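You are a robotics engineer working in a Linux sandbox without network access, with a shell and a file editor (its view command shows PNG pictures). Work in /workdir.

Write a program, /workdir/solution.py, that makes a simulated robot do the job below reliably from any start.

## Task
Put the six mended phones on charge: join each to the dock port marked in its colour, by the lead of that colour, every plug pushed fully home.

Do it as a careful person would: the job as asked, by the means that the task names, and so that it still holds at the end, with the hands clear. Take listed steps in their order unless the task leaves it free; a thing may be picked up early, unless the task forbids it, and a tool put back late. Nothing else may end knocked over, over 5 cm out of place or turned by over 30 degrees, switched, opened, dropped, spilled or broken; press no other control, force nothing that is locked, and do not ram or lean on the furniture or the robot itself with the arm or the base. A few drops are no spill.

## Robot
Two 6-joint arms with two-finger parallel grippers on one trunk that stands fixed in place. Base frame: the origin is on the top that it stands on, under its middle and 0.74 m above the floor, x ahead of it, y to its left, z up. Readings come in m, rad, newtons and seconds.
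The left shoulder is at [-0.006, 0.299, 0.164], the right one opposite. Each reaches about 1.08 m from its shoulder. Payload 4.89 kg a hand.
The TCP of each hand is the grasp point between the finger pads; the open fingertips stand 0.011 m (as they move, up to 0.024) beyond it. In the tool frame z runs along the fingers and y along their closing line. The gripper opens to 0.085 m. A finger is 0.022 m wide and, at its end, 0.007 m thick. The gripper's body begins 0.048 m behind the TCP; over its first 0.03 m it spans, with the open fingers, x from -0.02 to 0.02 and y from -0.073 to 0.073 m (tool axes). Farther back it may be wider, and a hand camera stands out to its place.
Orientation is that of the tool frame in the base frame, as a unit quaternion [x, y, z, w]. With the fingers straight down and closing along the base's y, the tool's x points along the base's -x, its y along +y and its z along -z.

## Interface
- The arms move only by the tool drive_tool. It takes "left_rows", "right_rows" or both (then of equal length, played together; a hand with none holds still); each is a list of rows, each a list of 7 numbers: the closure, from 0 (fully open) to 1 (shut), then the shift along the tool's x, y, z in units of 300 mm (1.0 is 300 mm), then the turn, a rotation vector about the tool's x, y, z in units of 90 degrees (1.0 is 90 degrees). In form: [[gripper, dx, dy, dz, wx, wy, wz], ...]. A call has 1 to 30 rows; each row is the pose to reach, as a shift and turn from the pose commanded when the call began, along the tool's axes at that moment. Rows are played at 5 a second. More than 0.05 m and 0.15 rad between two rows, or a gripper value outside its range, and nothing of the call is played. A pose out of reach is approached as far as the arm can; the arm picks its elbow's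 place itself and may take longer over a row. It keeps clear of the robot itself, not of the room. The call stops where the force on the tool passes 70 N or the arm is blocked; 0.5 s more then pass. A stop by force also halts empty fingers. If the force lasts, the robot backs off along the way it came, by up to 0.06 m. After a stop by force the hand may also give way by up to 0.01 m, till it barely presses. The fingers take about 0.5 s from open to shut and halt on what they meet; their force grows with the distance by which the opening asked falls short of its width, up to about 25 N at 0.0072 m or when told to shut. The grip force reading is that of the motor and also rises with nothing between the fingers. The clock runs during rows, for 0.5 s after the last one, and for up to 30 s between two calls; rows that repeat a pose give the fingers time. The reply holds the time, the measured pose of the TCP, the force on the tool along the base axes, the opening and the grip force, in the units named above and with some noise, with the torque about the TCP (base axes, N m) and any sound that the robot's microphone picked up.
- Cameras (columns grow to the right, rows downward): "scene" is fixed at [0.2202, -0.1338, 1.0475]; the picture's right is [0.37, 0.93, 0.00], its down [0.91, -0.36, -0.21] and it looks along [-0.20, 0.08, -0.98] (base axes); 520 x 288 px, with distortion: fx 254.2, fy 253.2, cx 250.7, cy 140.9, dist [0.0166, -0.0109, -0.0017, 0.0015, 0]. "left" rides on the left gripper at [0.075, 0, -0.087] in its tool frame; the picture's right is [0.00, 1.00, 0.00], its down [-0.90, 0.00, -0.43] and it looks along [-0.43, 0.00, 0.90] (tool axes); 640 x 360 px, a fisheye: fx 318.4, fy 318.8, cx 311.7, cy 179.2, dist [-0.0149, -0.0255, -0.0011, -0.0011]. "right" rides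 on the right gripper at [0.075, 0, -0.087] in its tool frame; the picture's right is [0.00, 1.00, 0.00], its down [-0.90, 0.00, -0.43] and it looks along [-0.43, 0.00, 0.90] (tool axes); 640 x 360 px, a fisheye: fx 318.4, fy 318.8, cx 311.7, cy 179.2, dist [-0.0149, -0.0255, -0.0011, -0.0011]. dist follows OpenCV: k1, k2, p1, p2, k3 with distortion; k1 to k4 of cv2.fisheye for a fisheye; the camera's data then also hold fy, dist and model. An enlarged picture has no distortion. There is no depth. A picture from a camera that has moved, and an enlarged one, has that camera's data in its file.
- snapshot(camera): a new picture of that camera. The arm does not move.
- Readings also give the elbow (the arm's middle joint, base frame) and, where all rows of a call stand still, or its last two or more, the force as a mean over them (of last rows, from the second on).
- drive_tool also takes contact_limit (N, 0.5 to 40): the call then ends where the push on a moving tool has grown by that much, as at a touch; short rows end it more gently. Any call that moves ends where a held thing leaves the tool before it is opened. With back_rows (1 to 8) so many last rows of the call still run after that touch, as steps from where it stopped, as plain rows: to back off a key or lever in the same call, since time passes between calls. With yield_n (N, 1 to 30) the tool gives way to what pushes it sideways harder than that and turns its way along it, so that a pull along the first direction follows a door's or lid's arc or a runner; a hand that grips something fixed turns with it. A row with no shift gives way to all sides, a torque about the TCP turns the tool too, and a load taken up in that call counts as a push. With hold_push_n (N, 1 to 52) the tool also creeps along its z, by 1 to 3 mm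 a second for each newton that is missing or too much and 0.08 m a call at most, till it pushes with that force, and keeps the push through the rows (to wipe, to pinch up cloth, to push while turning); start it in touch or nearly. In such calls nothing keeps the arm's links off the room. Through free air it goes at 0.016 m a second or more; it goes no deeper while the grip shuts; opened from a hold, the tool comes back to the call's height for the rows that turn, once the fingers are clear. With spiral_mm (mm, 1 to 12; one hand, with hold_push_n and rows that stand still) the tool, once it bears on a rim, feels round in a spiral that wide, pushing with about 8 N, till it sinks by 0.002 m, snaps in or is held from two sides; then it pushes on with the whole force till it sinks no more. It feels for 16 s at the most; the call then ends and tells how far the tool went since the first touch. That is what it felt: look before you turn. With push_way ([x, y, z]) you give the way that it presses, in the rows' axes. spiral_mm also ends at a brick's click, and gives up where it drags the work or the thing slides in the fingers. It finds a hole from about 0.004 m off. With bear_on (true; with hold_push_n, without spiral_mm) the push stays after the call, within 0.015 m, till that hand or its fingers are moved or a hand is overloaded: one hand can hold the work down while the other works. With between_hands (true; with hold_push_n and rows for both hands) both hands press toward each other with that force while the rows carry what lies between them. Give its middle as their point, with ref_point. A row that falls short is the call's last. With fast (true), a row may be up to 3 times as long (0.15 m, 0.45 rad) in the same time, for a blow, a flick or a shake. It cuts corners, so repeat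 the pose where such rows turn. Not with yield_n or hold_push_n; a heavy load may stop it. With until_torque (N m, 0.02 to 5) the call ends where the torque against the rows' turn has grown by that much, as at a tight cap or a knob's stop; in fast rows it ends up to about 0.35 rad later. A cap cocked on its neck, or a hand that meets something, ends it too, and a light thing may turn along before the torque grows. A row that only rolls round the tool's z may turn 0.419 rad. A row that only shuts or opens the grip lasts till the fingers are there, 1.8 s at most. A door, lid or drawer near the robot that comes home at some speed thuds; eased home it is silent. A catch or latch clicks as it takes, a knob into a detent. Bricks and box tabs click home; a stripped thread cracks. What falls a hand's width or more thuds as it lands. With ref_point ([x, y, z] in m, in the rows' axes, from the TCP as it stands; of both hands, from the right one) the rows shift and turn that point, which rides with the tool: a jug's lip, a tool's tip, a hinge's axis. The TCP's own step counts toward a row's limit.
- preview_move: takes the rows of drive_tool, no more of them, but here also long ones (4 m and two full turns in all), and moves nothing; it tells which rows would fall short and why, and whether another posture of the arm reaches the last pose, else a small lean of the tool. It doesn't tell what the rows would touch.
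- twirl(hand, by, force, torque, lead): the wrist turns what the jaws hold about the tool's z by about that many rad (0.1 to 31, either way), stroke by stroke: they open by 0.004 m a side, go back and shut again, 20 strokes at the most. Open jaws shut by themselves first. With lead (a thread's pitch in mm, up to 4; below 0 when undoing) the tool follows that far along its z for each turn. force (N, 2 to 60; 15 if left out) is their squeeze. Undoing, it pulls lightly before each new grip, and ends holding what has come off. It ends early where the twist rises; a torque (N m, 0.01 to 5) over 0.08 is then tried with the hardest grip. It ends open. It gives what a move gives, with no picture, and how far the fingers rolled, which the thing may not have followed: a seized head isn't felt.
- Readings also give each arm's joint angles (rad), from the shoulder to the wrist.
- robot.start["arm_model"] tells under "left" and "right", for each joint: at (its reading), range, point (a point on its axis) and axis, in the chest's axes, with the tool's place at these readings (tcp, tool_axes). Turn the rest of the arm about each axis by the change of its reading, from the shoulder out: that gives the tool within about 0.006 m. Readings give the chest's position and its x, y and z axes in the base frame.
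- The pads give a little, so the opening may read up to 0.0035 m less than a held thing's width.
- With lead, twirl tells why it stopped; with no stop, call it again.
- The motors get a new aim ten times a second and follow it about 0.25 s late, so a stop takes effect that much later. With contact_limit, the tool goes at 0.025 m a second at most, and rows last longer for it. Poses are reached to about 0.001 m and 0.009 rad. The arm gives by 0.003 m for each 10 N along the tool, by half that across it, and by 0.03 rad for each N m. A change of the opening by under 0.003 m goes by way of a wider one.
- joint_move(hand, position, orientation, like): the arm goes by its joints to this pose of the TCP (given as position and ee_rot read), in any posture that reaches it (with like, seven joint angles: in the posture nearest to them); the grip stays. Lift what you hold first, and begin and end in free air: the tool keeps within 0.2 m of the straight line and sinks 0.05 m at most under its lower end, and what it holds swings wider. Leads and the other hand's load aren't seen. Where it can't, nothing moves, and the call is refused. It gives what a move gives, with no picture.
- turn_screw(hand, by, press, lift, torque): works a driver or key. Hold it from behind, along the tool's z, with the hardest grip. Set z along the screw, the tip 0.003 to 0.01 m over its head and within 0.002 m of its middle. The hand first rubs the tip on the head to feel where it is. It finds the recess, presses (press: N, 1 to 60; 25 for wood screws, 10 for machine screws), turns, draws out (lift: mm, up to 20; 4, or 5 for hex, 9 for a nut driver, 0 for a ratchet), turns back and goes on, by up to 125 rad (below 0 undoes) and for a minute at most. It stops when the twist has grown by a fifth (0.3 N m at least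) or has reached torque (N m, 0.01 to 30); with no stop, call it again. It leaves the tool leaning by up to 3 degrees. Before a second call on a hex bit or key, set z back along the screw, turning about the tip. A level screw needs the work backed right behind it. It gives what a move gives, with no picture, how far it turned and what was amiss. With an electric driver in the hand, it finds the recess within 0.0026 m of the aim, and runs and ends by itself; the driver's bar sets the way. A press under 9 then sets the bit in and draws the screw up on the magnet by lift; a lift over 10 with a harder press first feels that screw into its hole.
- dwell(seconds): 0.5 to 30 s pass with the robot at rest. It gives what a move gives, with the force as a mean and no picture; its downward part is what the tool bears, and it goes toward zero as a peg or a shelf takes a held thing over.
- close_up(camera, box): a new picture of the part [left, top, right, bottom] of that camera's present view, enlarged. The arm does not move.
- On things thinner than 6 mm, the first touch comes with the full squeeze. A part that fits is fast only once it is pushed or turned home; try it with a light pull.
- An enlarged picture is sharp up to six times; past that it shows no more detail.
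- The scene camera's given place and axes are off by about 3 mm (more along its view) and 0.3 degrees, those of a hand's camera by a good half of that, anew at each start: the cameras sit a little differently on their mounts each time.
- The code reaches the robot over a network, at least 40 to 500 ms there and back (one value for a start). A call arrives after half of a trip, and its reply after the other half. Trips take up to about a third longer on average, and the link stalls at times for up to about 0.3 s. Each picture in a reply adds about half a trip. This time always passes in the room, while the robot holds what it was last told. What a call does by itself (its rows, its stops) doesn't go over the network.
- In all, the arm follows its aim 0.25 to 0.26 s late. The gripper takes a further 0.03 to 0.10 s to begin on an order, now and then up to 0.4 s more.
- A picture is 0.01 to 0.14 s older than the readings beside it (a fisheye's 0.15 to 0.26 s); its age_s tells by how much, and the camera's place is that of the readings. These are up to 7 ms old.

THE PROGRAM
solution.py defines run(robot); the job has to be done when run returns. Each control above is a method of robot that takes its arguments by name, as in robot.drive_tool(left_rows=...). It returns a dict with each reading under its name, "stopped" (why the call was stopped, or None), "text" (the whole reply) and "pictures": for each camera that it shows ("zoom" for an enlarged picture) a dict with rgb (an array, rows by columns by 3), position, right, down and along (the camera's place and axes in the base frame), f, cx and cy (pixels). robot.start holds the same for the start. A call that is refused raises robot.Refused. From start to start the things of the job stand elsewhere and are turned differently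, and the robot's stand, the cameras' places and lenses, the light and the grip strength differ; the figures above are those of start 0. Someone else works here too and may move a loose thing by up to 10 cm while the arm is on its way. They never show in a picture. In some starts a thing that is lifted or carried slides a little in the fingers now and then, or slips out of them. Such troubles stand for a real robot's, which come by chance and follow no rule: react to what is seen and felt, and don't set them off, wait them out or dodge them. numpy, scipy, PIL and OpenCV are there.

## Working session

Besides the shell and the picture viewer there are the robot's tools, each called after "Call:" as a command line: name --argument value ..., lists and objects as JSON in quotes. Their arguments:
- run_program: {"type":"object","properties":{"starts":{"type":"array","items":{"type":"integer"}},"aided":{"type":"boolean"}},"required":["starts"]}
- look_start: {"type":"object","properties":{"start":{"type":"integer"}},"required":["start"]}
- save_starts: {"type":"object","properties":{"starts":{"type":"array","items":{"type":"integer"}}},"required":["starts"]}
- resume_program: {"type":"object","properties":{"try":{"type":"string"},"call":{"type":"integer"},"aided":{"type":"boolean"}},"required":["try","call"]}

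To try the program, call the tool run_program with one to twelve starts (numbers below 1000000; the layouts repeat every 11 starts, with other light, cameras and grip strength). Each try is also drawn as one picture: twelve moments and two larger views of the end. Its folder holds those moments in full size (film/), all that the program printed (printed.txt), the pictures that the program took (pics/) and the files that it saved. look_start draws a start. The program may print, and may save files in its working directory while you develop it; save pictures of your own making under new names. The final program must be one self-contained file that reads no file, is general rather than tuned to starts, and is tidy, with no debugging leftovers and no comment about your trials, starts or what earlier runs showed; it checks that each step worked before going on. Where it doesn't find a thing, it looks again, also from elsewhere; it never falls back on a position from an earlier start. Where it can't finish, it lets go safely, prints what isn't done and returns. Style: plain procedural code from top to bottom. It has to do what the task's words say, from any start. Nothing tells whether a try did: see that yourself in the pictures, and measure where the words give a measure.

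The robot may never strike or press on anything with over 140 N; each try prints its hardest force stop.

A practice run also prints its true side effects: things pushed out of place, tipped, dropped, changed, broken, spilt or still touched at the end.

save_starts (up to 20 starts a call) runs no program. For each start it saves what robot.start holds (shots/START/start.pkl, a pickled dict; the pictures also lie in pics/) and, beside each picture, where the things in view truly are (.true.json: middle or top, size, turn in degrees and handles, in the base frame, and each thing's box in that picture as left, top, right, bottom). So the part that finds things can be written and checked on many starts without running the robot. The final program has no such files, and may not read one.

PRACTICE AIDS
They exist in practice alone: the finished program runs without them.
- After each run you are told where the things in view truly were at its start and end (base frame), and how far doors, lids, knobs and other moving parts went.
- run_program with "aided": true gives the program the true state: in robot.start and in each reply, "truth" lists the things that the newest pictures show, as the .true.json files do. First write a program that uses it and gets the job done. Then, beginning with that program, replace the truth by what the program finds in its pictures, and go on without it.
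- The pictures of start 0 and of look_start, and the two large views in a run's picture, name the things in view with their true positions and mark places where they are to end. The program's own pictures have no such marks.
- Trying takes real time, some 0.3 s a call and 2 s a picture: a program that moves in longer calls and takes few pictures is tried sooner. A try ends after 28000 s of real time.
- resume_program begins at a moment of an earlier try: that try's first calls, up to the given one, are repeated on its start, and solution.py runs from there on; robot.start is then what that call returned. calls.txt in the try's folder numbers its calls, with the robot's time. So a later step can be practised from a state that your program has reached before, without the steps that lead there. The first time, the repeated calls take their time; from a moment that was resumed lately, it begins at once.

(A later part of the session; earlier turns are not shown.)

View /workdir/v/all.png

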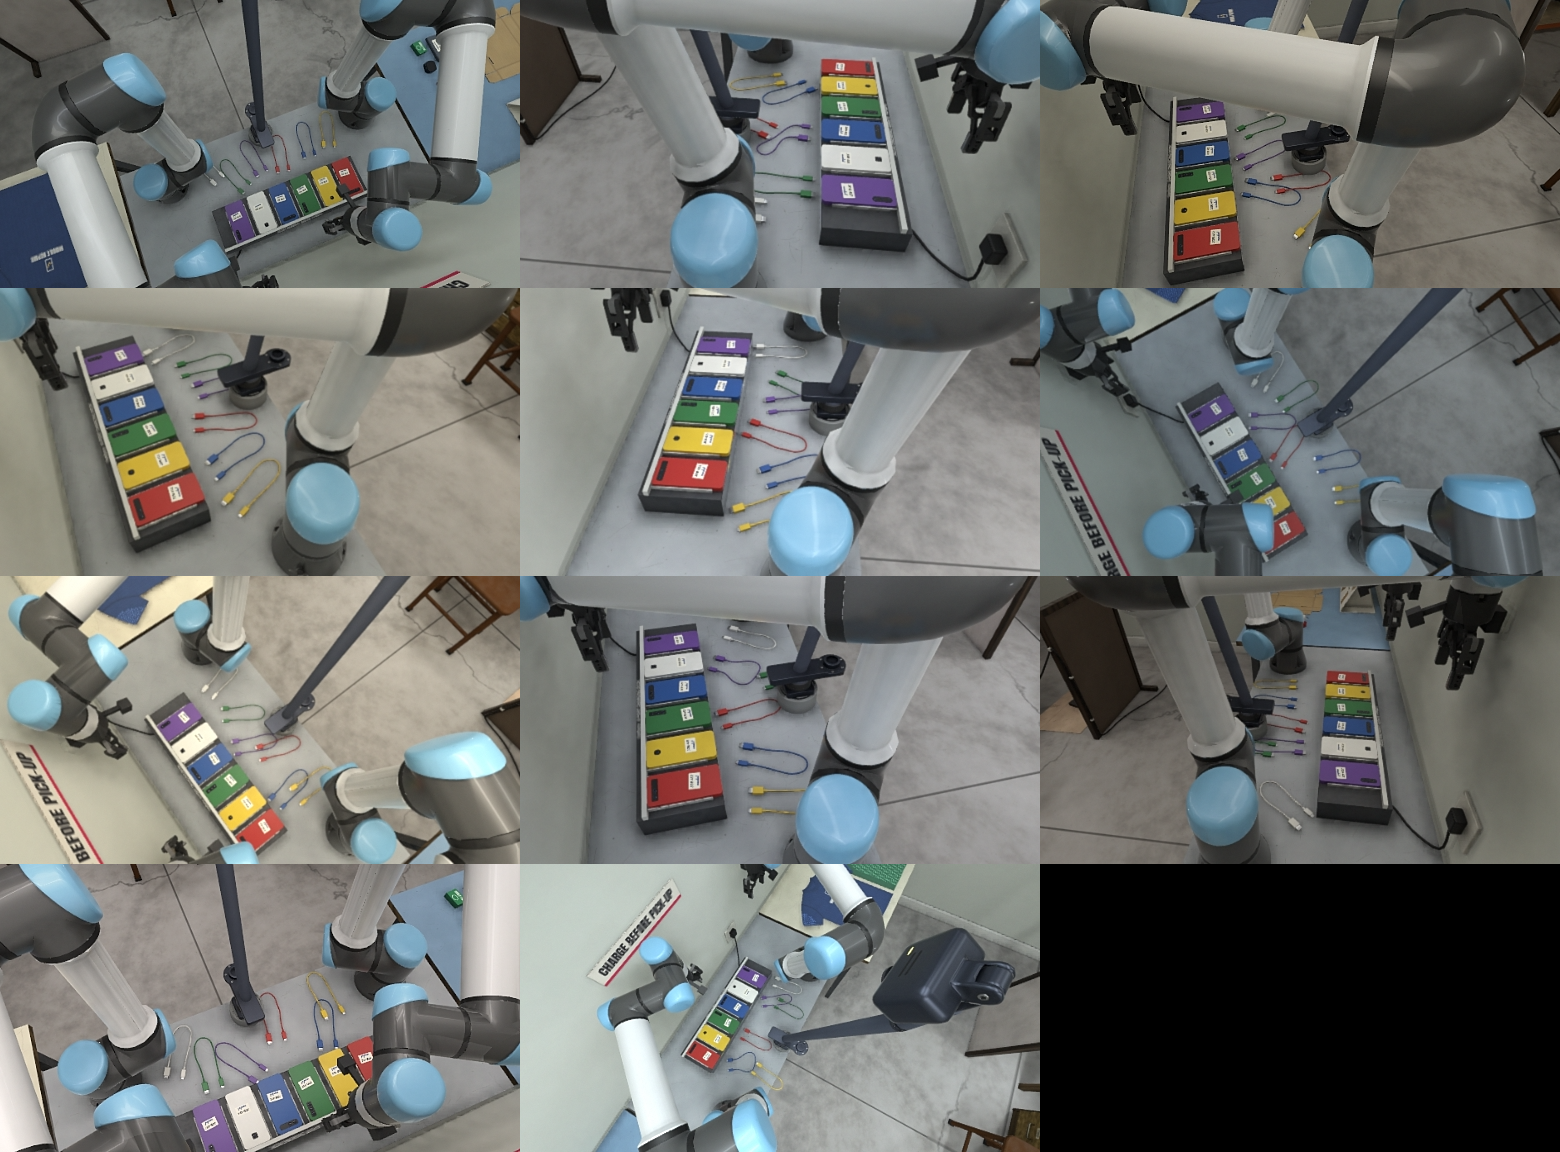

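View /workdir/v/alll.png

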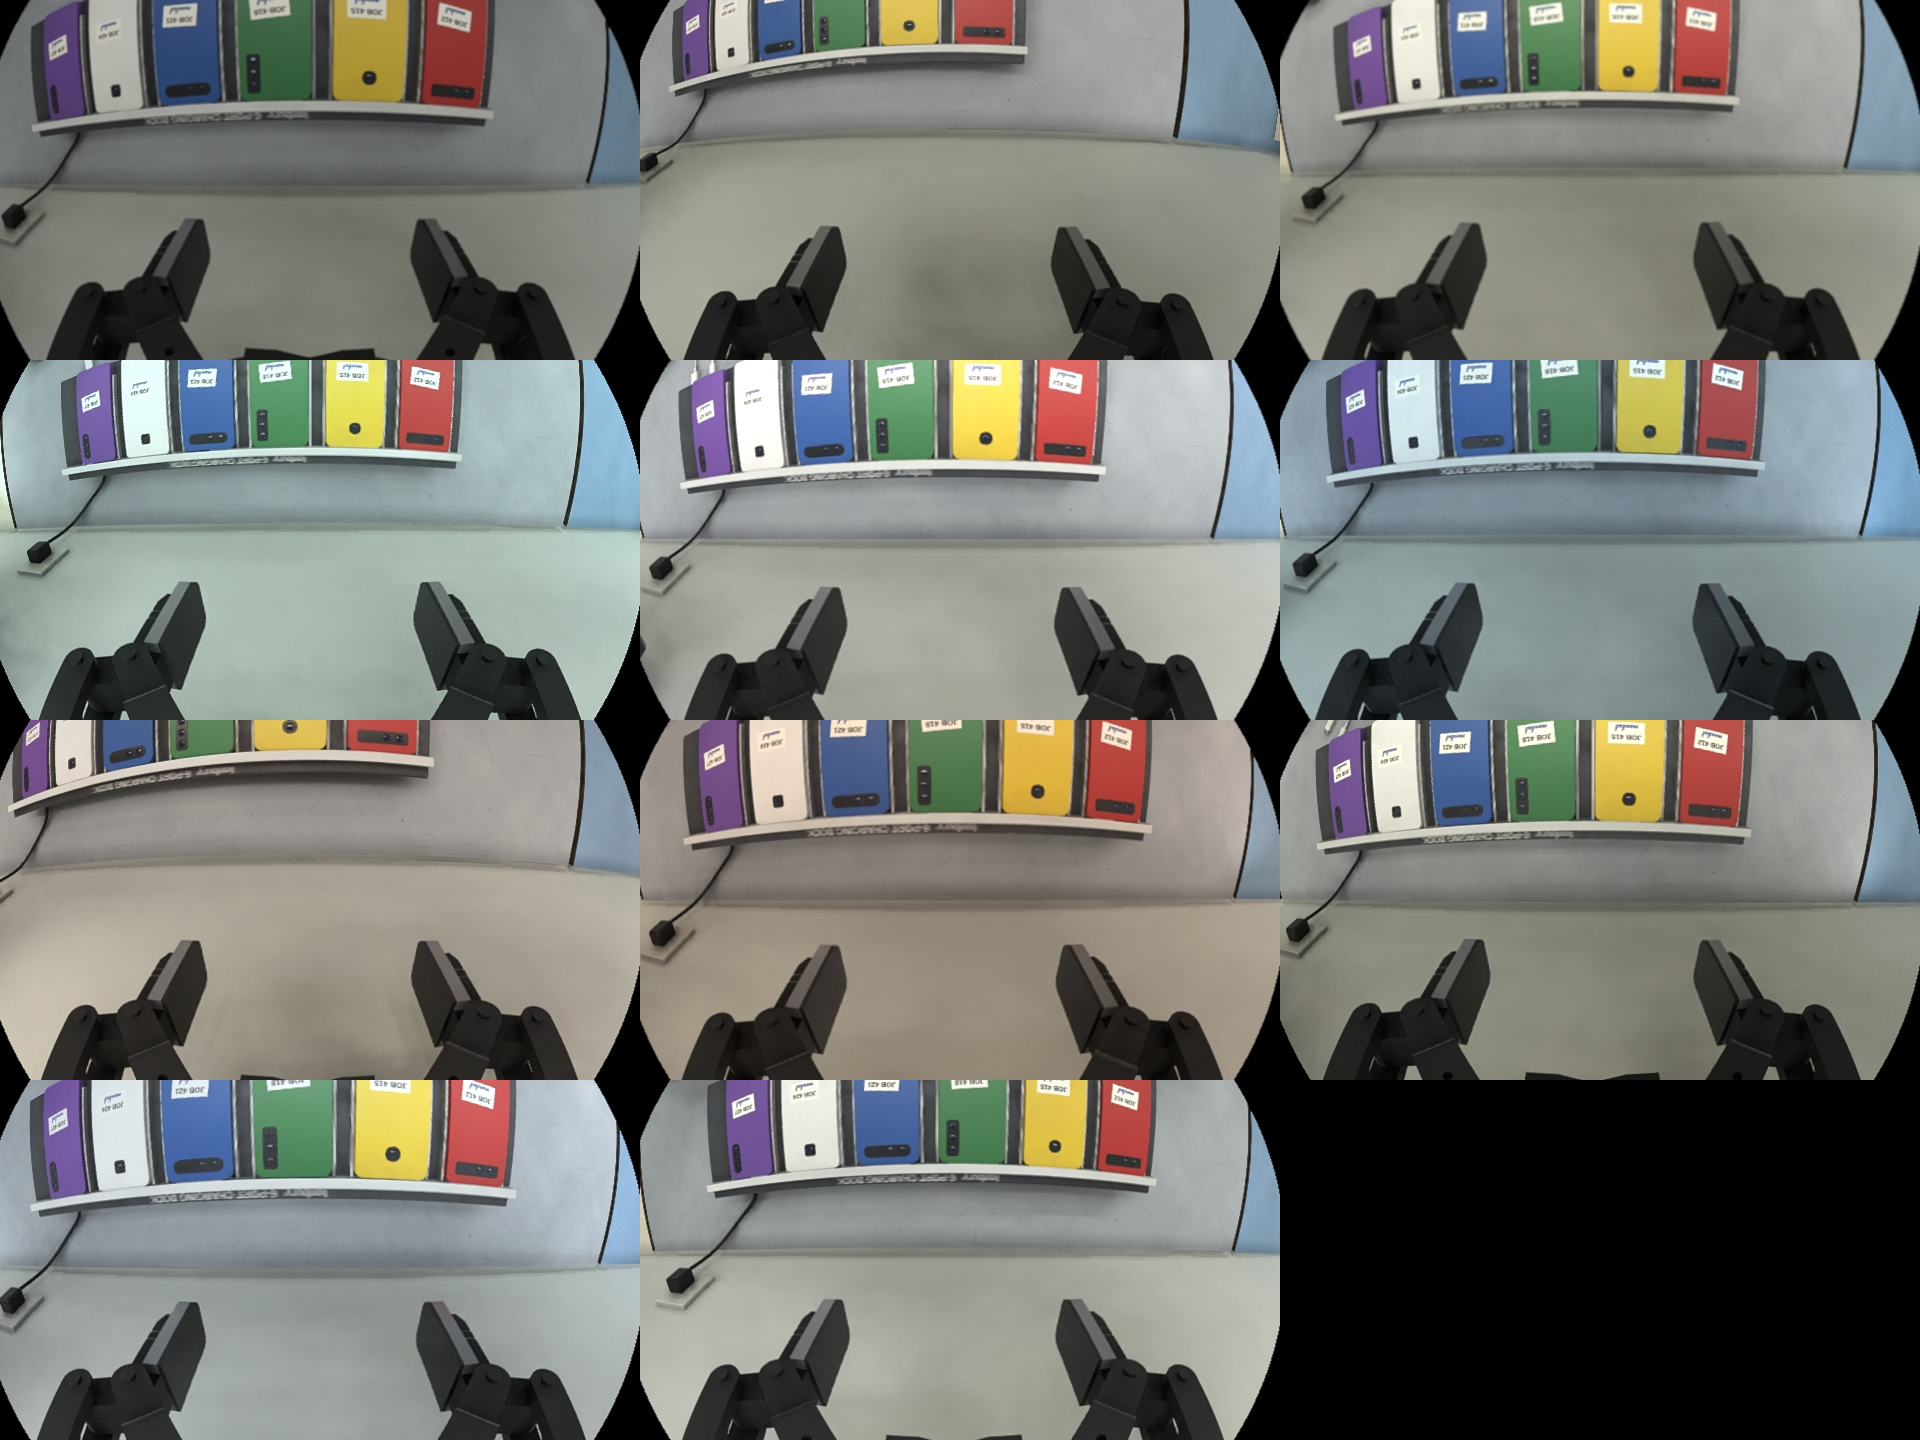

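```bash
cd /workdir; cat > lib0.py <<'EOF'
import numpy as np, cv2, pickle, time
from scipy.spatial.transform import Rotation as Rot
DOWN=np.array([[-1.,0,0],[0,1,0],[0,0,-1]])
S={}
def Rz(a): return Rot.from_rotvec([0,0,a]).as_matrix()
def Ry(a): return Rot.from_rotvec([0,a,0]).as_matrix()
def Rx(a): return Rot.from_rotvec([a,0,0]).as_matrix()
def init(robot):
    S['r']=robot; S['last']=robot.start; S['n']=0
    for h in ('left','right'):
        S[h]=dict(p=np.array(robot.start[h+'_position']),R=Rot.from_quat(robot.start[h+'_ee_rot']).as_matrix(),g=0.0)
def meas(h):
    r=S['last']; return np.array(r[h+'_position']),Rot.from_quat(r[h+'_ee_rot']).as_matrix()
def go(h,p,R=None,g=None,step=0.04,rstep=0.13,hold=0,**kw):
    s=S[h]; p=np.array(p,float); R=s['R'] if R is None else R; g=s['g'] if g is None else g
    d=s['R'].T@(p-s['p']); w=Rot.from_matrix(s['R'].T@R).as_rotvec()
    n=max(1,int(np.ceil(max(np.linalg.norm(d)/step,np.linalg.norm(w)/rstep))))
    rows=[[g,*(d*k/n/0.3),*(w*k/n/(np.pi/2))] for k in range(1,n+1)]
    rows+= [rows[-1]]*hold
    t0=time.time()
    r=S['r'].drive_tool(**{h+'_rows':[[float(x) for x in q] for q in rows]},**kw)
    S['last']=r; s['p']=p; s['R']=R; s['g']=g
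    mp,mR=meas(h)
    print('go',h,np.round(p,4),'err',np.round((mp-p)*1000,1),np.round(np.degrees(Rot.from_matrix(mR@R.T).as_rotvec()),2),'F',r[h+'_force'],'w',r[h+'_width'],r['stopped'],list(r['pictures']),'t',r['t'],'real',round(time.time()-t0,1))
    return r
def save(name,pic,h=None):
    d=dict(pic)
    if h: d['tcp'],d['R']=meas(h); d['width']=S['last'][h+'_width']
    pickle.dump(d,open(name+'.pkl','wb'))
EOF
cat lib0.py > solution.py; cat >> solution.py <<'EOF'
def run(robot):
    init(robot)
    r=go('left',[0.25,0.2,0.25],DOWN); print(r['text'])
    r=go('right',[0.25,-0.2,0.25],DOWN)
    for h,y in (('left',0.17),('right',-0.17)):
        r=go(h,[0.17,y,0.15],DOWN,hold=2)
        r=robot.snapshot(camera=h); print(r['text']); save('a_'+h,r['pictures'][h],h)
        r=go(h,[0.17,y,0.06],DOWN,hold=2)
        r=robot.snapshot(camera=h); save('b_'+h,r['pictures'][h],h)
        r=robot.close_up(camera=h,box=[213,60,426,180]); print(r['text']); print({k:v for k,v in r['pictures']['zoom'].items() if k!='rgb'}, r['pictures']['zoom']['rgb'].shape); save('c_'+h,r['pictures']['zoom'],h)
        r=go(h,[0.17,y,0.15],DOWN,hold=2)
    print(robot.preview_move(left_rows=[[0,0.2,-0.3,0.4,0,0,0]])['text'])
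    robot.snapshot(camera='scene')
EOF
```

```text
(no output)
```

Call:
run_program --starts '[0]' --aided true

```text
start 0: the program ran to its end; ended at 14 s after 16 calls; force stops 0; side effects: none; picture: runs/003_start0/film.png
truly, at the start (base frame, m): red charging lead middle [0.084, 0.049, 0.002]; red small plug middle [0.171, 0.055, 0.004], turned -101.0 degrees; red large plug middle [0.162, 0.01, 0.005], turned -101.0 degrees; yellow charging lead middle [0.062, 0.281, 0.002]; yellow small plug middle [0.15, 0.274, 0.004], turned -109.0 degrees; yellow large plug middle [0.134, 0.231, 0.005], turned -109.0 degrees; green charging lead middle [0.1, -0.173, 0.002]; green small plug middle [0.166, -0.121, 0.004], turned -61.0 degrees; green large plug middle [0.189, -0.161, 0.005], turned -61.0 degrees; blue charging lead middle [0.067, 0.172, 0.002]; blue small plug middle [0.154, 0.18, 0.004], turned -99.0 degrees; blue large plug middle [0.146, 0.135, 0.005], turned -99.0 degrees; white charging lead middle [0.029, -0.268, 0.002]; white small plug middle [0.095, -0.211, 0.004], turned -65.0 degrees; white large plug middle [0.115, -0.253, 0.005], turned -65.0 degrees; purple charging lead middle [0.057, -0.07, 0.002]
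truly, at the end (base frame, m): red charging lead middle [0.084, 0.049, 0.002]; red small plug middle [0.171, 0.055, 0.004], turned -101.0 degrees; red large plug middle [0.162, 0.01, 0.005], turned -101.0 degrees; yellow charging lead middle [0.062, 0.281, 0.002]; yellow small plug middle [0.15, 0.274, 0.004], turned -109.0 degrees; yellow large plug middle [0.134, 0.231, 0.005], turned -109.0 degrees; green charging lead middle [0.1, -0.173, 0.002]; green small plug middle [0.166, -0.121, 0.004], turned -61.0 degrees; green large plug middle [0.189, -0.161, 0.005], turned -61.0 degrees; blue charging lead middle [0.067, 0.172, 0.002]; blue small plug middle [0.154, 0.18, 0.004], turned -99.0 degrees; blue large plug middle [0.146, 0.135, 0.005], turned -99.0 degrees; white charging lead middle [0.029, -0.268, 0.002]; white small plug middle [0.095, -0.211, 0.004], turned -65.0 degrees; white large plug middle [0.115, -0.253, 0.005], turned -65.0 degrees; purple charging lead middle [0.057, -0.07, 0.002]
go left [0.25 0.2  0.25] err [-0.6  0.2 -0.5] [-0.23 -0.23  0.11] F [0.0, -0.4, 0.1] w 0.0852 None [] t 1.6 real 1.5
t: 1.6
left_position: [0.2494, 0.2002, 0.2495]
left_ee_rot: [-0.001, 1.0, -0.002, 0.002]
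left_force: [0.0, -0.4, 0.1]
left_moment: [0.01, -0.04, 0.01]
left_width: 0.0852
left_grip_force: 0.1
left_joint angles: [0.377, -0.586, 0.0, 2.225, 1.644, 1.569, 0.379]
left_elbow: [-0.1602, 0.5017, 0.5172]
right_position: [0.4196, -0.2219, 0.3745]
right_ee_rot: [-0.001, 1.0, 0.002, 0.0]
right_force: [0.3, -0.6, 0.1]
right_moment: [-0.06, 0.01, 0.02]
right_width: 0.0851
right_grip_force: 0.0
right_joint angles: [0.169, -0.243, 0.0, 1.712, 1.468, 1.567, 0.168]
right_elbow: [-0.0418, -0.4301, 0.5759]
left joints allow a turn about the tool's z of: [3.316, -2.618]
chest position: [0.0, -0.0, 0.1642]
chest axes: [[1.0, 0.0001, 0.0], [-0.0001, 1.0, 0.0], [0.0, 0.0, 1.0]]
go right [ 0.25 -0.2   0.25] err [ 0.8 -0.3 -0.1] [ 0.11 -0.11  0.  ] F [-0.8, 0.5, 0.5] w 0.0851 None [] t 3.3 real 1.7
go left [0.17 0.17 0.15] err [-1.4 -0.7 -3.3] [0.   0.   0.11] F [0.1, -0.3, 0.4] w 0.0852 None [] t 5.1 real 1.7
taken
go left [0.17 0.17 0.06] err [-1.4 -0.3 -1.3] [0.   0.   0.11] F [-0.5, -0.4, 0.5] w 0.0852 None [] t 6.8 real 1.5
2.73 times; it has an f, cx and cy of its own
{'position': array([0.0933, 0.1699, 0.1455]), 'right': array([-2.6e-03,  1.0e+00,  5.0e-04]), 'down': array([0.9028, 0.0022, 0.4301]), 'along': array([ 0.4301,  0.0016, -0.9028]), 'f': 869.3, 'cx': 294.2, 'cy': 498.7, 'age_s': 0.238} (640, 640, 3)
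go left [0.17 0.17 0.15] err [-1.4  0.7  1.7] [0.   0.   0.11] F [0.1, -1.0, -0.3] w 0.0852 None [] t 8.6 real 1.2
go right [ 0.17 -0.17  0.15] err [ 0.9 -1.3 -3.5] [0.11 0.   0.  ] F [-0.7, 0.4, -0.5] w 0.0851 None [] t 10.3 real 1.5
taken
go right [ 0.17 -0.17  0.06] err [ 0.  -0.8  0.1] [0.11 0.   0.  ] F [-0.4, -0.5, -0.2] w 0.0851 None [] t 12.0 real 1.3
2.73 times; it has an f, cx and cy of its own
{'position': array([ 0.0955, -0.1718,  0.1483]), 'right': array([-0.0023,  1.    ,  0.0033]), 'down': array([9.030e-01, 6.000e-04, 4.296e-01]), 'along': array([ 0.4296,  0.004 , -0.903 ]), 'f': 869.3, 'cx': 294.2, 'cy': 498.7, 'age_s': 0.218} (640, 640, 3)
go right [ 0.17 -0.17  0.15] err [0.3 0.3 2.5] [0.11 0.   0.  ] F [-0.3, -0.2, -0.3] w 0.0851 None [] t 13.7 real 1.5
every row is in reach
```

```bash
cd /workdir; ls -R runs/003_start0; cat runs/003_start0/calls.txt
```

```text
runs/003_start0:
a_left.pkl
a_right.pkl
b_left.pkl
b_right.pkl
c_left.pkl
c_right.pkl
calls.txt
film
film.png
pics
printed.txt
solution.py

runs/003_start0/film:
00_0s.png
01_0s.png
02_5s.png
03_5s.png
04_5s.png
05_10s.png
06_10s.png
07_14s.png
08_14s.png
09_14s.png
10_14s.png
11_14s.png

runs/003_start0/pics:
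000_left.json
000_left.png
000_right.json
000_right.png
000_scene.json
000_scene.png
005_left.json
005_left.png
007_left.json
007_left.png
008_zoom.json
008_zoom.png
012_right.json
012_right.png
014_right.json
014_right.png
015_zoom.json
015_zoom.png
018_scene.json
018_scene.png
1 1.6 s drive_tool
2 3.3 s drive_tool
3 5.1 s drive_tool
4 5.2 s snapshot
5 6.8 s drive_tool
6 6.8 s snapshot
7 6.9 s close_up
8 8.6 s drive_tool
9 10.3 s drive_tool
10 10.4 s snapshot
11 12.0 s drive_tool
12 12.0 s snapshot
13 12.1 s close_up
14 13.7 s drive_tool
15 13.8 s preview_move
16 13.8 s snapshot
```

View /workdir/runs/003_start0/film.png

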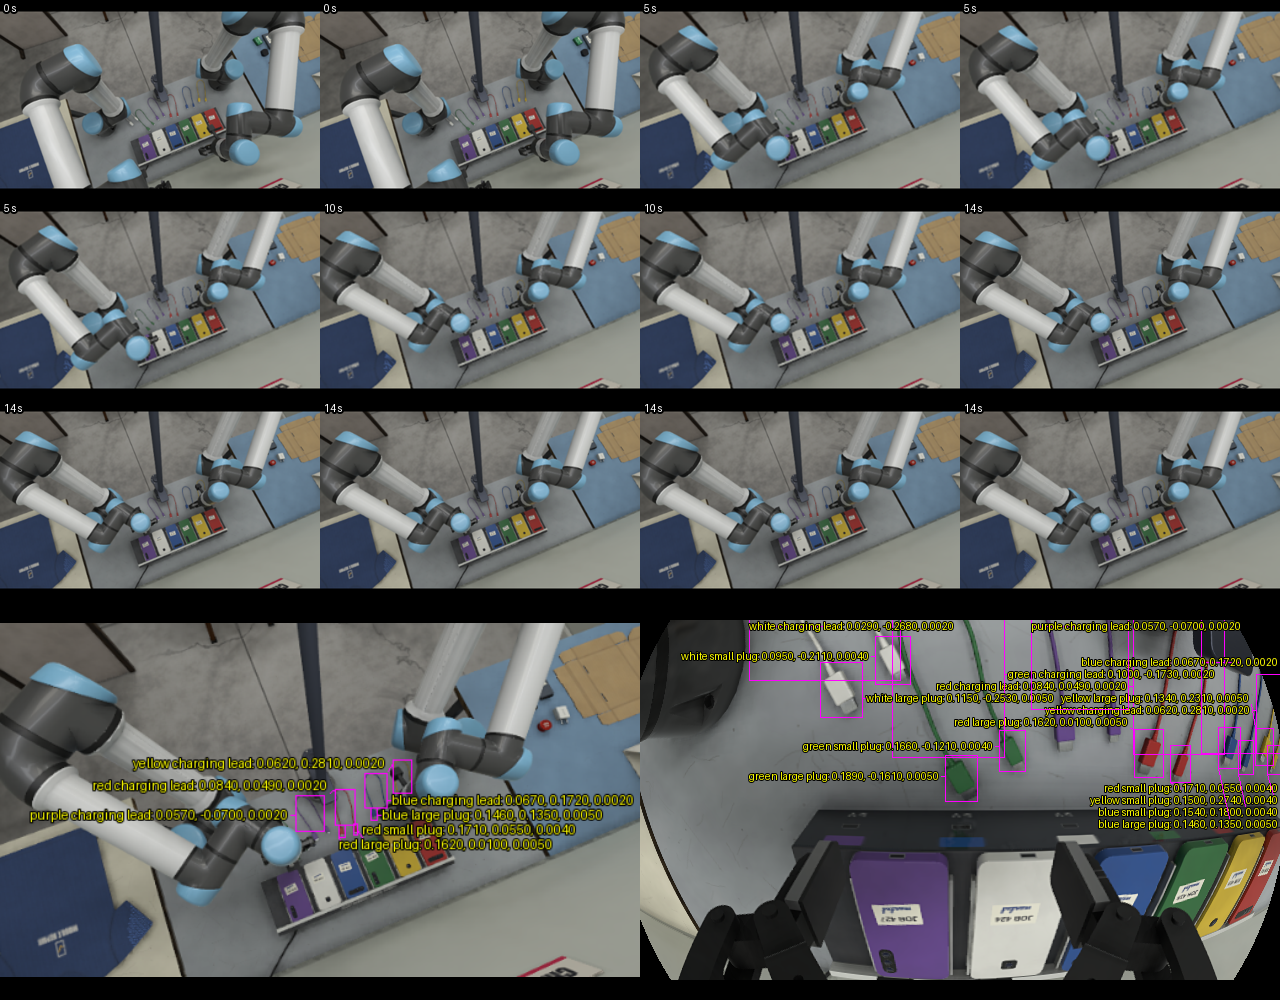

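```bash
cd /workdir; python3 -c "
from PIL import Image
d='runs/003_start0/pics/'
W=Image.new('RGB',(1280,1440))
for i,n in enumerate(['005_left','007_left']):
    W.paste(Image.open(d+n+'.png').rotate(180).resize((1280,720),Image.LANCZOS),(0,720*i))
W.save('v/a.png')
W=Image.new('RGB',(1280,1440))
for i,n in enumerate(['012_right','014_right']):
    W.paste(Image.open(d+n+'.png').rotate(180).resize((1280,720),Image.LANCZOS),(0,720*i))
W.save('v/b.png')
W=Image.new('RGB',(1280,640))
for i,n in enumerate(['008_zoom','015_zoom']):
    W.paste(Image.open(d+n+'.png').rotate(180),(640*i,0))
W.save('v/c.png')
"
```

```text
(no output)
```

View /workdir/v/a.png

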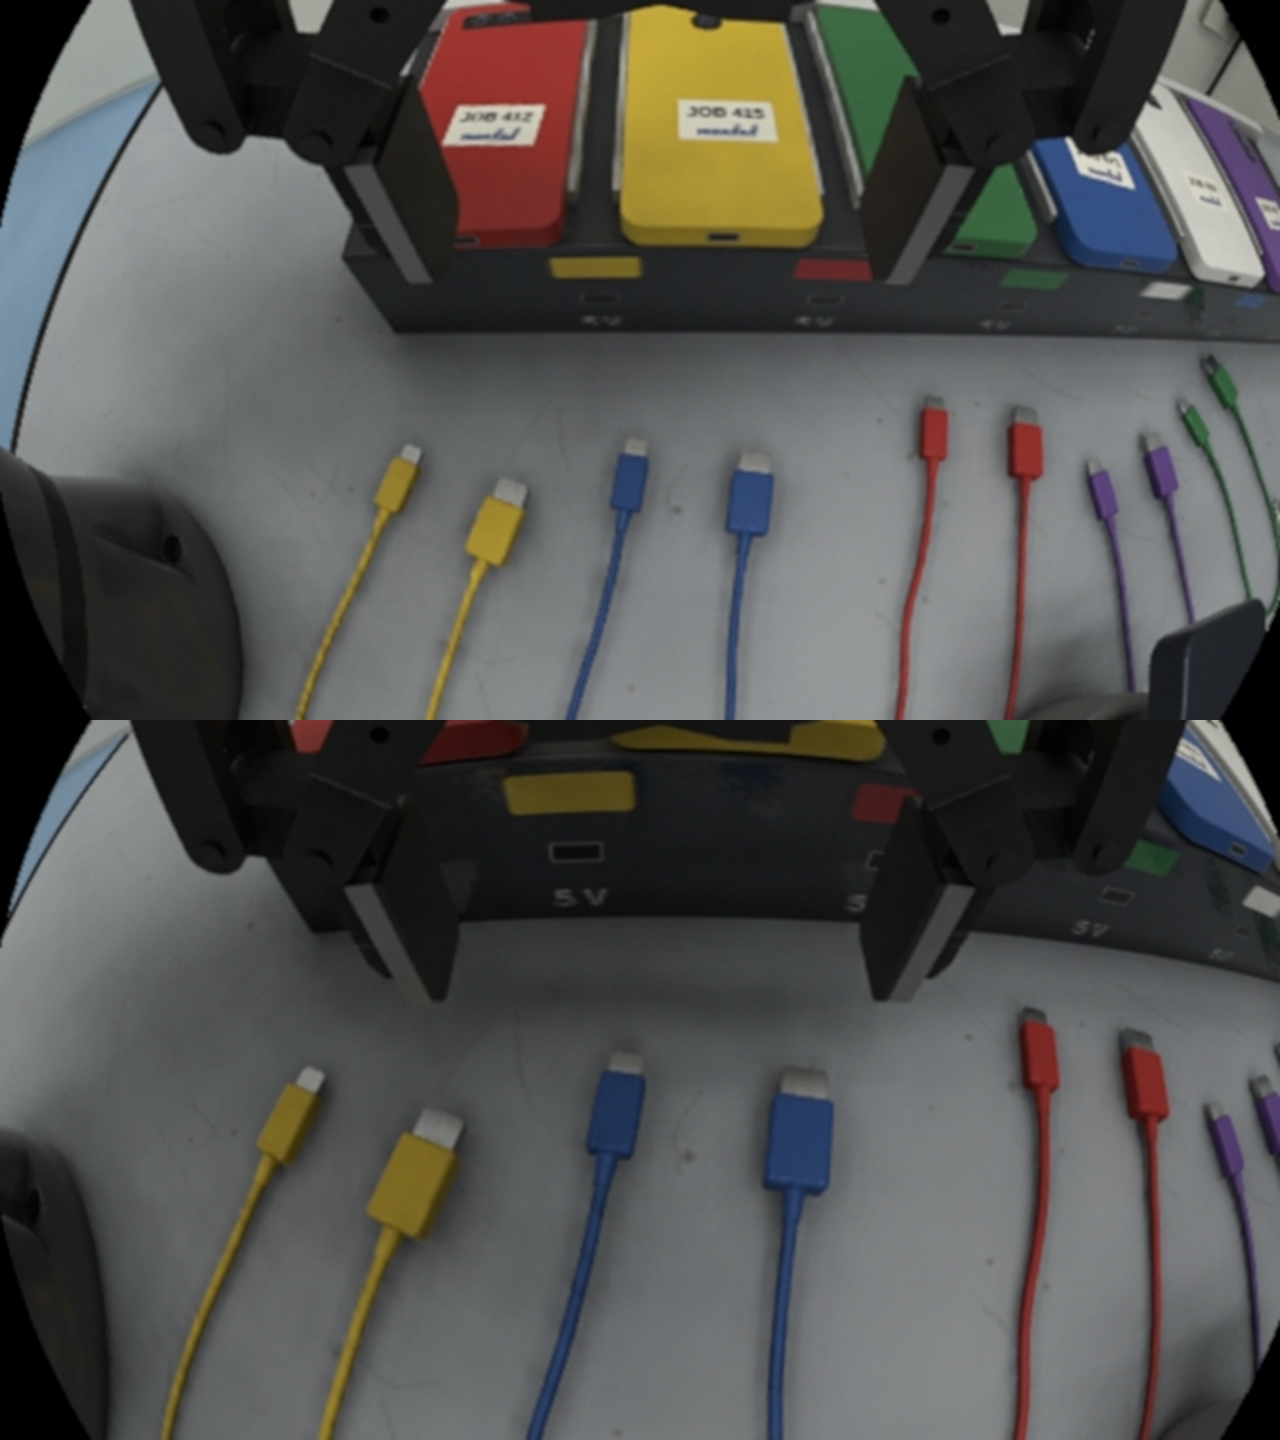

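View /workdir/v/b.png

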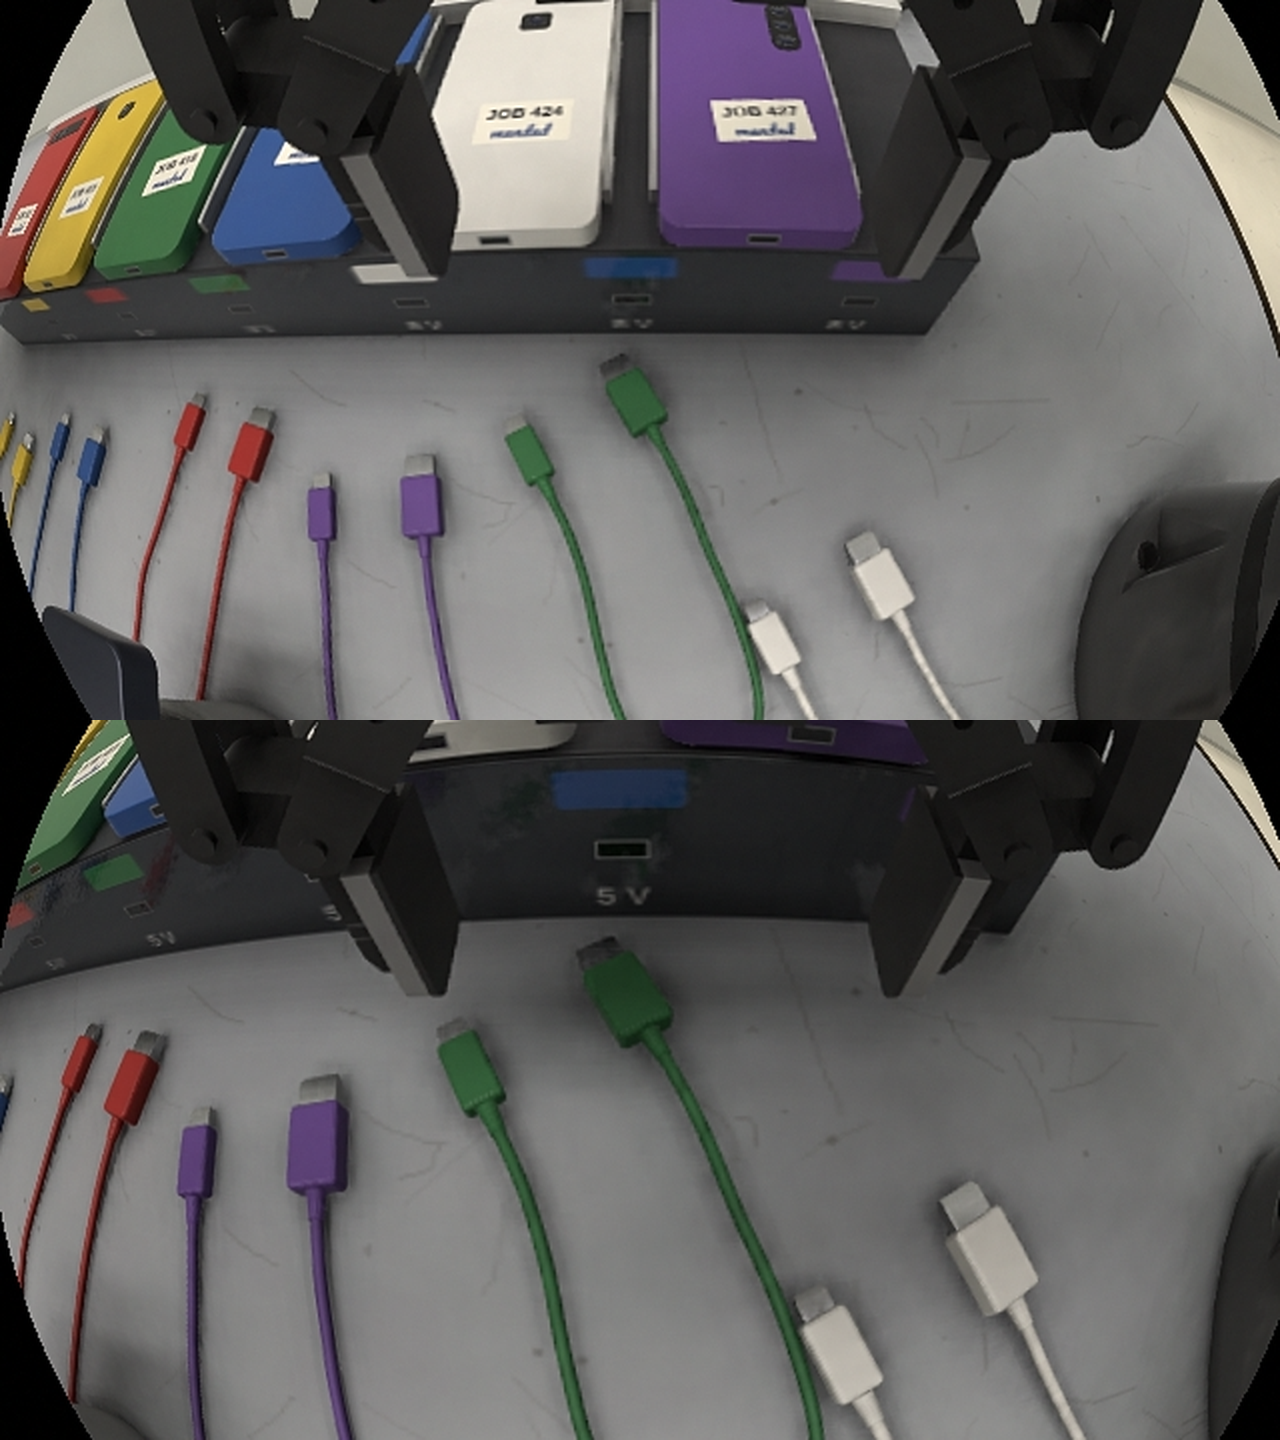

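View /workdir/v/c.png

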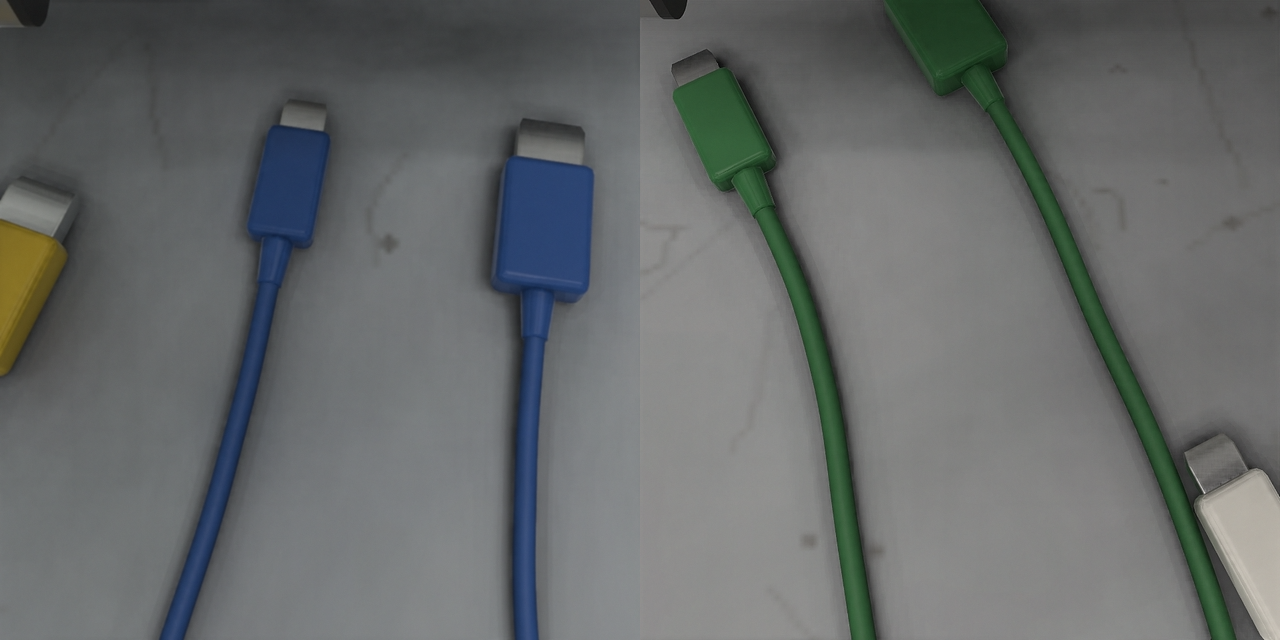

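```bash
cd /workdir; cat > cam.py <<'EOF'
import numpy as np, cv2, pickle
def load(n): return pickle.load(open(n,'rb'))
def axes(c): return np.array([c['right'],c['down'],c['along']],float)
def project(c,P):
    Q=(np.asarray(P,float)-c['position'])@axes(c).T
    x,y,z=Q[...,0],Q[...,1],Q[...,2]
    m=c.get('model')
    if m=='fisheye':
        r=np.hypot(x,y)+1e-12; t=np.arctan2(r,z); k=c['dist']; t2=t*t
        d=t*(1+t2*(k[0]+t2*(k[1]+t2*(k[2]+t2*k[3]))))
        return np.stack([c['cx']+c['f']*d*x/r,c['cy']+c['fy']*d*y/r],-1)
    x=x/z;y=y/z
    if m=='radial':
        k1,k2,p1,p2,k3=c['dist']; r2=x*x+y*y; s=1+r2*(k1+r2*(k2+r2*k3))
        x,y=x*s+2*p1*x*y+p2*(r2+2*x*x),y*s+p1*(r2+2*y*y)+2*p2*x*y
    return np.stack([c['cx']+c['f']*x,c['cy']+c.get('fy',c['f'])*y],-1)
def ray(c,uv):
    uv=np.asarray(uv,float); x=(uv[...,0]-c['cx'])/c['f']; y=(uv[...,1]-c['cy'])/c.get('fy',c['f'])
    if c.get('model')=='fisheye':
        d=np.hypot(x,y)+1e-12; t=d.copy(); k=c['dist']
        for _ in range(12):
            t2=t*t; t=d/(1+t2*(k[0]+t2*(k[1]+t2*(k[2]+t2*k[3]))))
        v=np.stack([np.sin(t)*x/d,np.sin(t)*y/d,np.cos(t)],-1)
    else:
        v=np.stack([x,y,np.ones_like(x)],-1); v/=np.linalg.norm(v,axis=-1,keepdims=True)
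    return v@axes(c)
def tri(obs):
    A=np.zeros((3,3));b=np.zeros(3)
    for c,uv in obs:
        d=ray(c,uv);M=np.eye(3)-np.outer(d,d);A+=M;b+=M@c['position']
    return np.linalg.solve(A,b)
def rect(c,o,u,v,nu,nv):
    j,i=np.meshgrid(np.arange(nu),np.arange(nv))
    P=np.asarray(o)+j[...,None]*np.asarray(u)+i[...,None]*np.asarray(v)
    m=project(c,P).astype(np.float32)
    return cv2.remap(c['rgb'],m[...,0],m[...,1],cv2.INTER_CUBIC)
def show(n,im): cv2.imwrite('/workdir/v/'+n+'.png',np.ascontiguousarray(im[...,::-1]) if im.ndim==3 else im)
EOF
python3 -c "
from cam import *
d='runs/003_start0/'
a,b=load(d+'a_left.pkl'),load(d+'b_left.pkl')
f=lambda x,y:(639.5-x/2,359.5-(y%720)/2)
print('yellow port',tri([(a,f(600,299)),(b,f(576,852))]))
print('green port',tri([(a,f(1014,306)),(b,f(1116,897))]))
print('blue phone',tri([(a,f(1130,263)),(b,f(1237,850))]))
print('corner',tri([(a,f(396,332)),(b,f(316,932))]))
a,b=load(d+'a_right.pkl'),load(d+'b_right.pkl')
print('blue port',tri([(a,f(632,299)),(b,f(622,850))]))
print('purple phone',tri([(a,f(763,239)),(b,f(812,735))]))
print('green port',tri([(a,f(241,309)),(b,f(137,909))]))
print('corner',tri([(a,f(926,334)),(b,f(1008,935))]))
for h in ['left','right']:
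  a=load(d+'a_'+h+'.pkl'); print(a['R'].T@(a['position']-a['tcp']), axes(a)@a['R'])
"

```

```text
yellow port [0.21654713 0.19117563 0.02731004]
green port [0.21943199 0.01510698 0.02404117]
blue phone [ 0.21980414 -0.02886141  0.06347052]
corner [ 0.21978064  0.2861036  -0.00362047]
blue port [ 0.22037489 -0.16223294  0.0286401 ]
purple phone [ 0.2189243  -0.20624349  0.06926354]
green port [0.21878444 0.01305442 0.03078464]
corner [ 0.22311543 -0.2928778  -0.0029331 ]
[ 0.07579925  0.0004516  -0.0866    ] [[ 5.99996800e-04  1.00000320e+00 -5.00000000e-04]
 [-9.02702395e-01  2.94597605e-04 -4.30200000e-01]
 [-4.30202140e-01  6.39597860e-04  9.02700000e-01]]
[ 0.0742     -0.000624   -0.08800142] [[ 2.20000000e-03  1.00000400e+00 -9.99996000e-04]
 [-9.03000000e-01  1.45939794e-03 -4.29697941e-01]
 [-4.29700000e-01  1.89399441e-03  9.03005594e-01]]
```

```bash
cd /workdir; cat lib0.py > solution.py; cat >> solution.py <<'EOF'
from scipy.spatial.transform import Rotation
def project(c,P):
    Q=(np.asarray(P,float)-c['position'])@np.array([c['right'],c['down'],c['along']]).T
    x,y,z=Q
    r=np.hypot(x,y)+1e-12; t=np.arctan2(r,z); k=c['dist']; t2=t*t
    d=t*(1+t2*(k[0]+t2*(k[1]+t2*(k[2]+t2*k[3]))))
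    return np.array([c['cx']+c['f']*d*x/r,c['cy']+c['fy']*d*y/r])
def zoom(h,c,P,half,name):
    u,v=project(c,P)
    t0=time.time()
    r=S['r'].close_up(camera=h,box=[int(u-half),int(v-half),int(u+half),int(v+half)])
    print(r['text'],time.time()-t0,{k:v for k,v in r['pictures']['zoom'].items() if k!='rgb'}); save(name,r['pictures']['zoom'],h)
def prev(h,p,R):
    s=S[h]; rows=[]
    for q in ([p[0],p[1],0.15],p):
        d=s['R'].T@(np.array(q)-s['p']); w=Rot.from_matrix(s['R'].T@R).as_rotvec()
        rows.append([0.7,*map(float,d/0.3),*map(float,w/(np.pi/2))])
    t0=time.time()
    print(h,p,S['r'].preview_move(**{h+'_rows':rows})['text'].replace('\n',' | '),round(time.time()-t0,1))
def run(robot):
    init(robot)
    r=go('right',[0.35,-0.4,0.3],DOWN)
    h='left'
    r=go(h,[0.25,0.2,0.25],DOWN)
    r=go(h,[0.19,0.188,0.12],DOWN)
    r=go(h,[0.19,0.188,0.06],DOWN,hold=2)
    t0=time.time(); c=robot.snapshot(camera=h)['pictures'][h]; print(time.time()-t0); save('a',c,h)
    zoom(h,c,[0.232,0.188,0.024],30,'a1')
    zoom(h,c,[0.146,0.135,0.005],45,'a2')
    zoom(h,c,[0.154,0.18,0.005],45,'a3')
    r=go(h,[0.19,0.147,0.09],DOWN,hold=2)
    c=robot.snapshot(camera=h)['pictures'][h]; save('b',c,h)
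    zoom(h,c,[0.232,0.147,0.058],30,'b1')
    r=go(h,[0.19,0.147,0.09],DOWN,g=0.86,hold=3)
    c=robot.snapshot(camera=h)['pictures'][h]; save('c',c,h)
    zoom(h,c,[0.19,0.147,0.07],60,'c1')
    r=go(h,[0.19,0.147,0.15],DOWN,g=0,hold=3)
    for p in ([0.06,0.26,0.025],[0.1,0.297,0.025],[0.15,0.3,0.025],[0.174,0.311,0.025],[0.08,0.22,0.025],[0.06,0.15,0.025],[0.06,0.1,0.025],[0.08,0.012,0.025],[0.12,0.0,0.025],[0.15,-0.1,0.025],[0.06,-0.1,0.025],[0.2,-0.27,0.025],[0.1,-0.27,0.025]):
        prev(h,p,DOWN)
    r=go(h,[0.22,0.1,0.2],DOWN@Rz(-0.0))
    r=go(h,[0.2,0.05,0.2],Rz(-2.2)@DOWN)
    c=robot.snapshot(camera=h)['pictures'][h]; save('d',c,h)
    r=go(h,[0.2,0.05,0.2],Ry(0.4)@Rz(-2.9)@DOWN)
    c=robot.snapshot(camera=h)['pictures'][h]; save('e',c,h)
    print(r['text'])
    r=go(h,[0.2,0.15,0.3],Ry(0.4)@Rz(-2.9)@DOWN)
    c=robot.snapshot(camera=h)['pictures'][h]; save('f',c,h)
    robot.close_up(camera='scene',box=[200,80,330,210])
EOF
```

```text
(no output)
```

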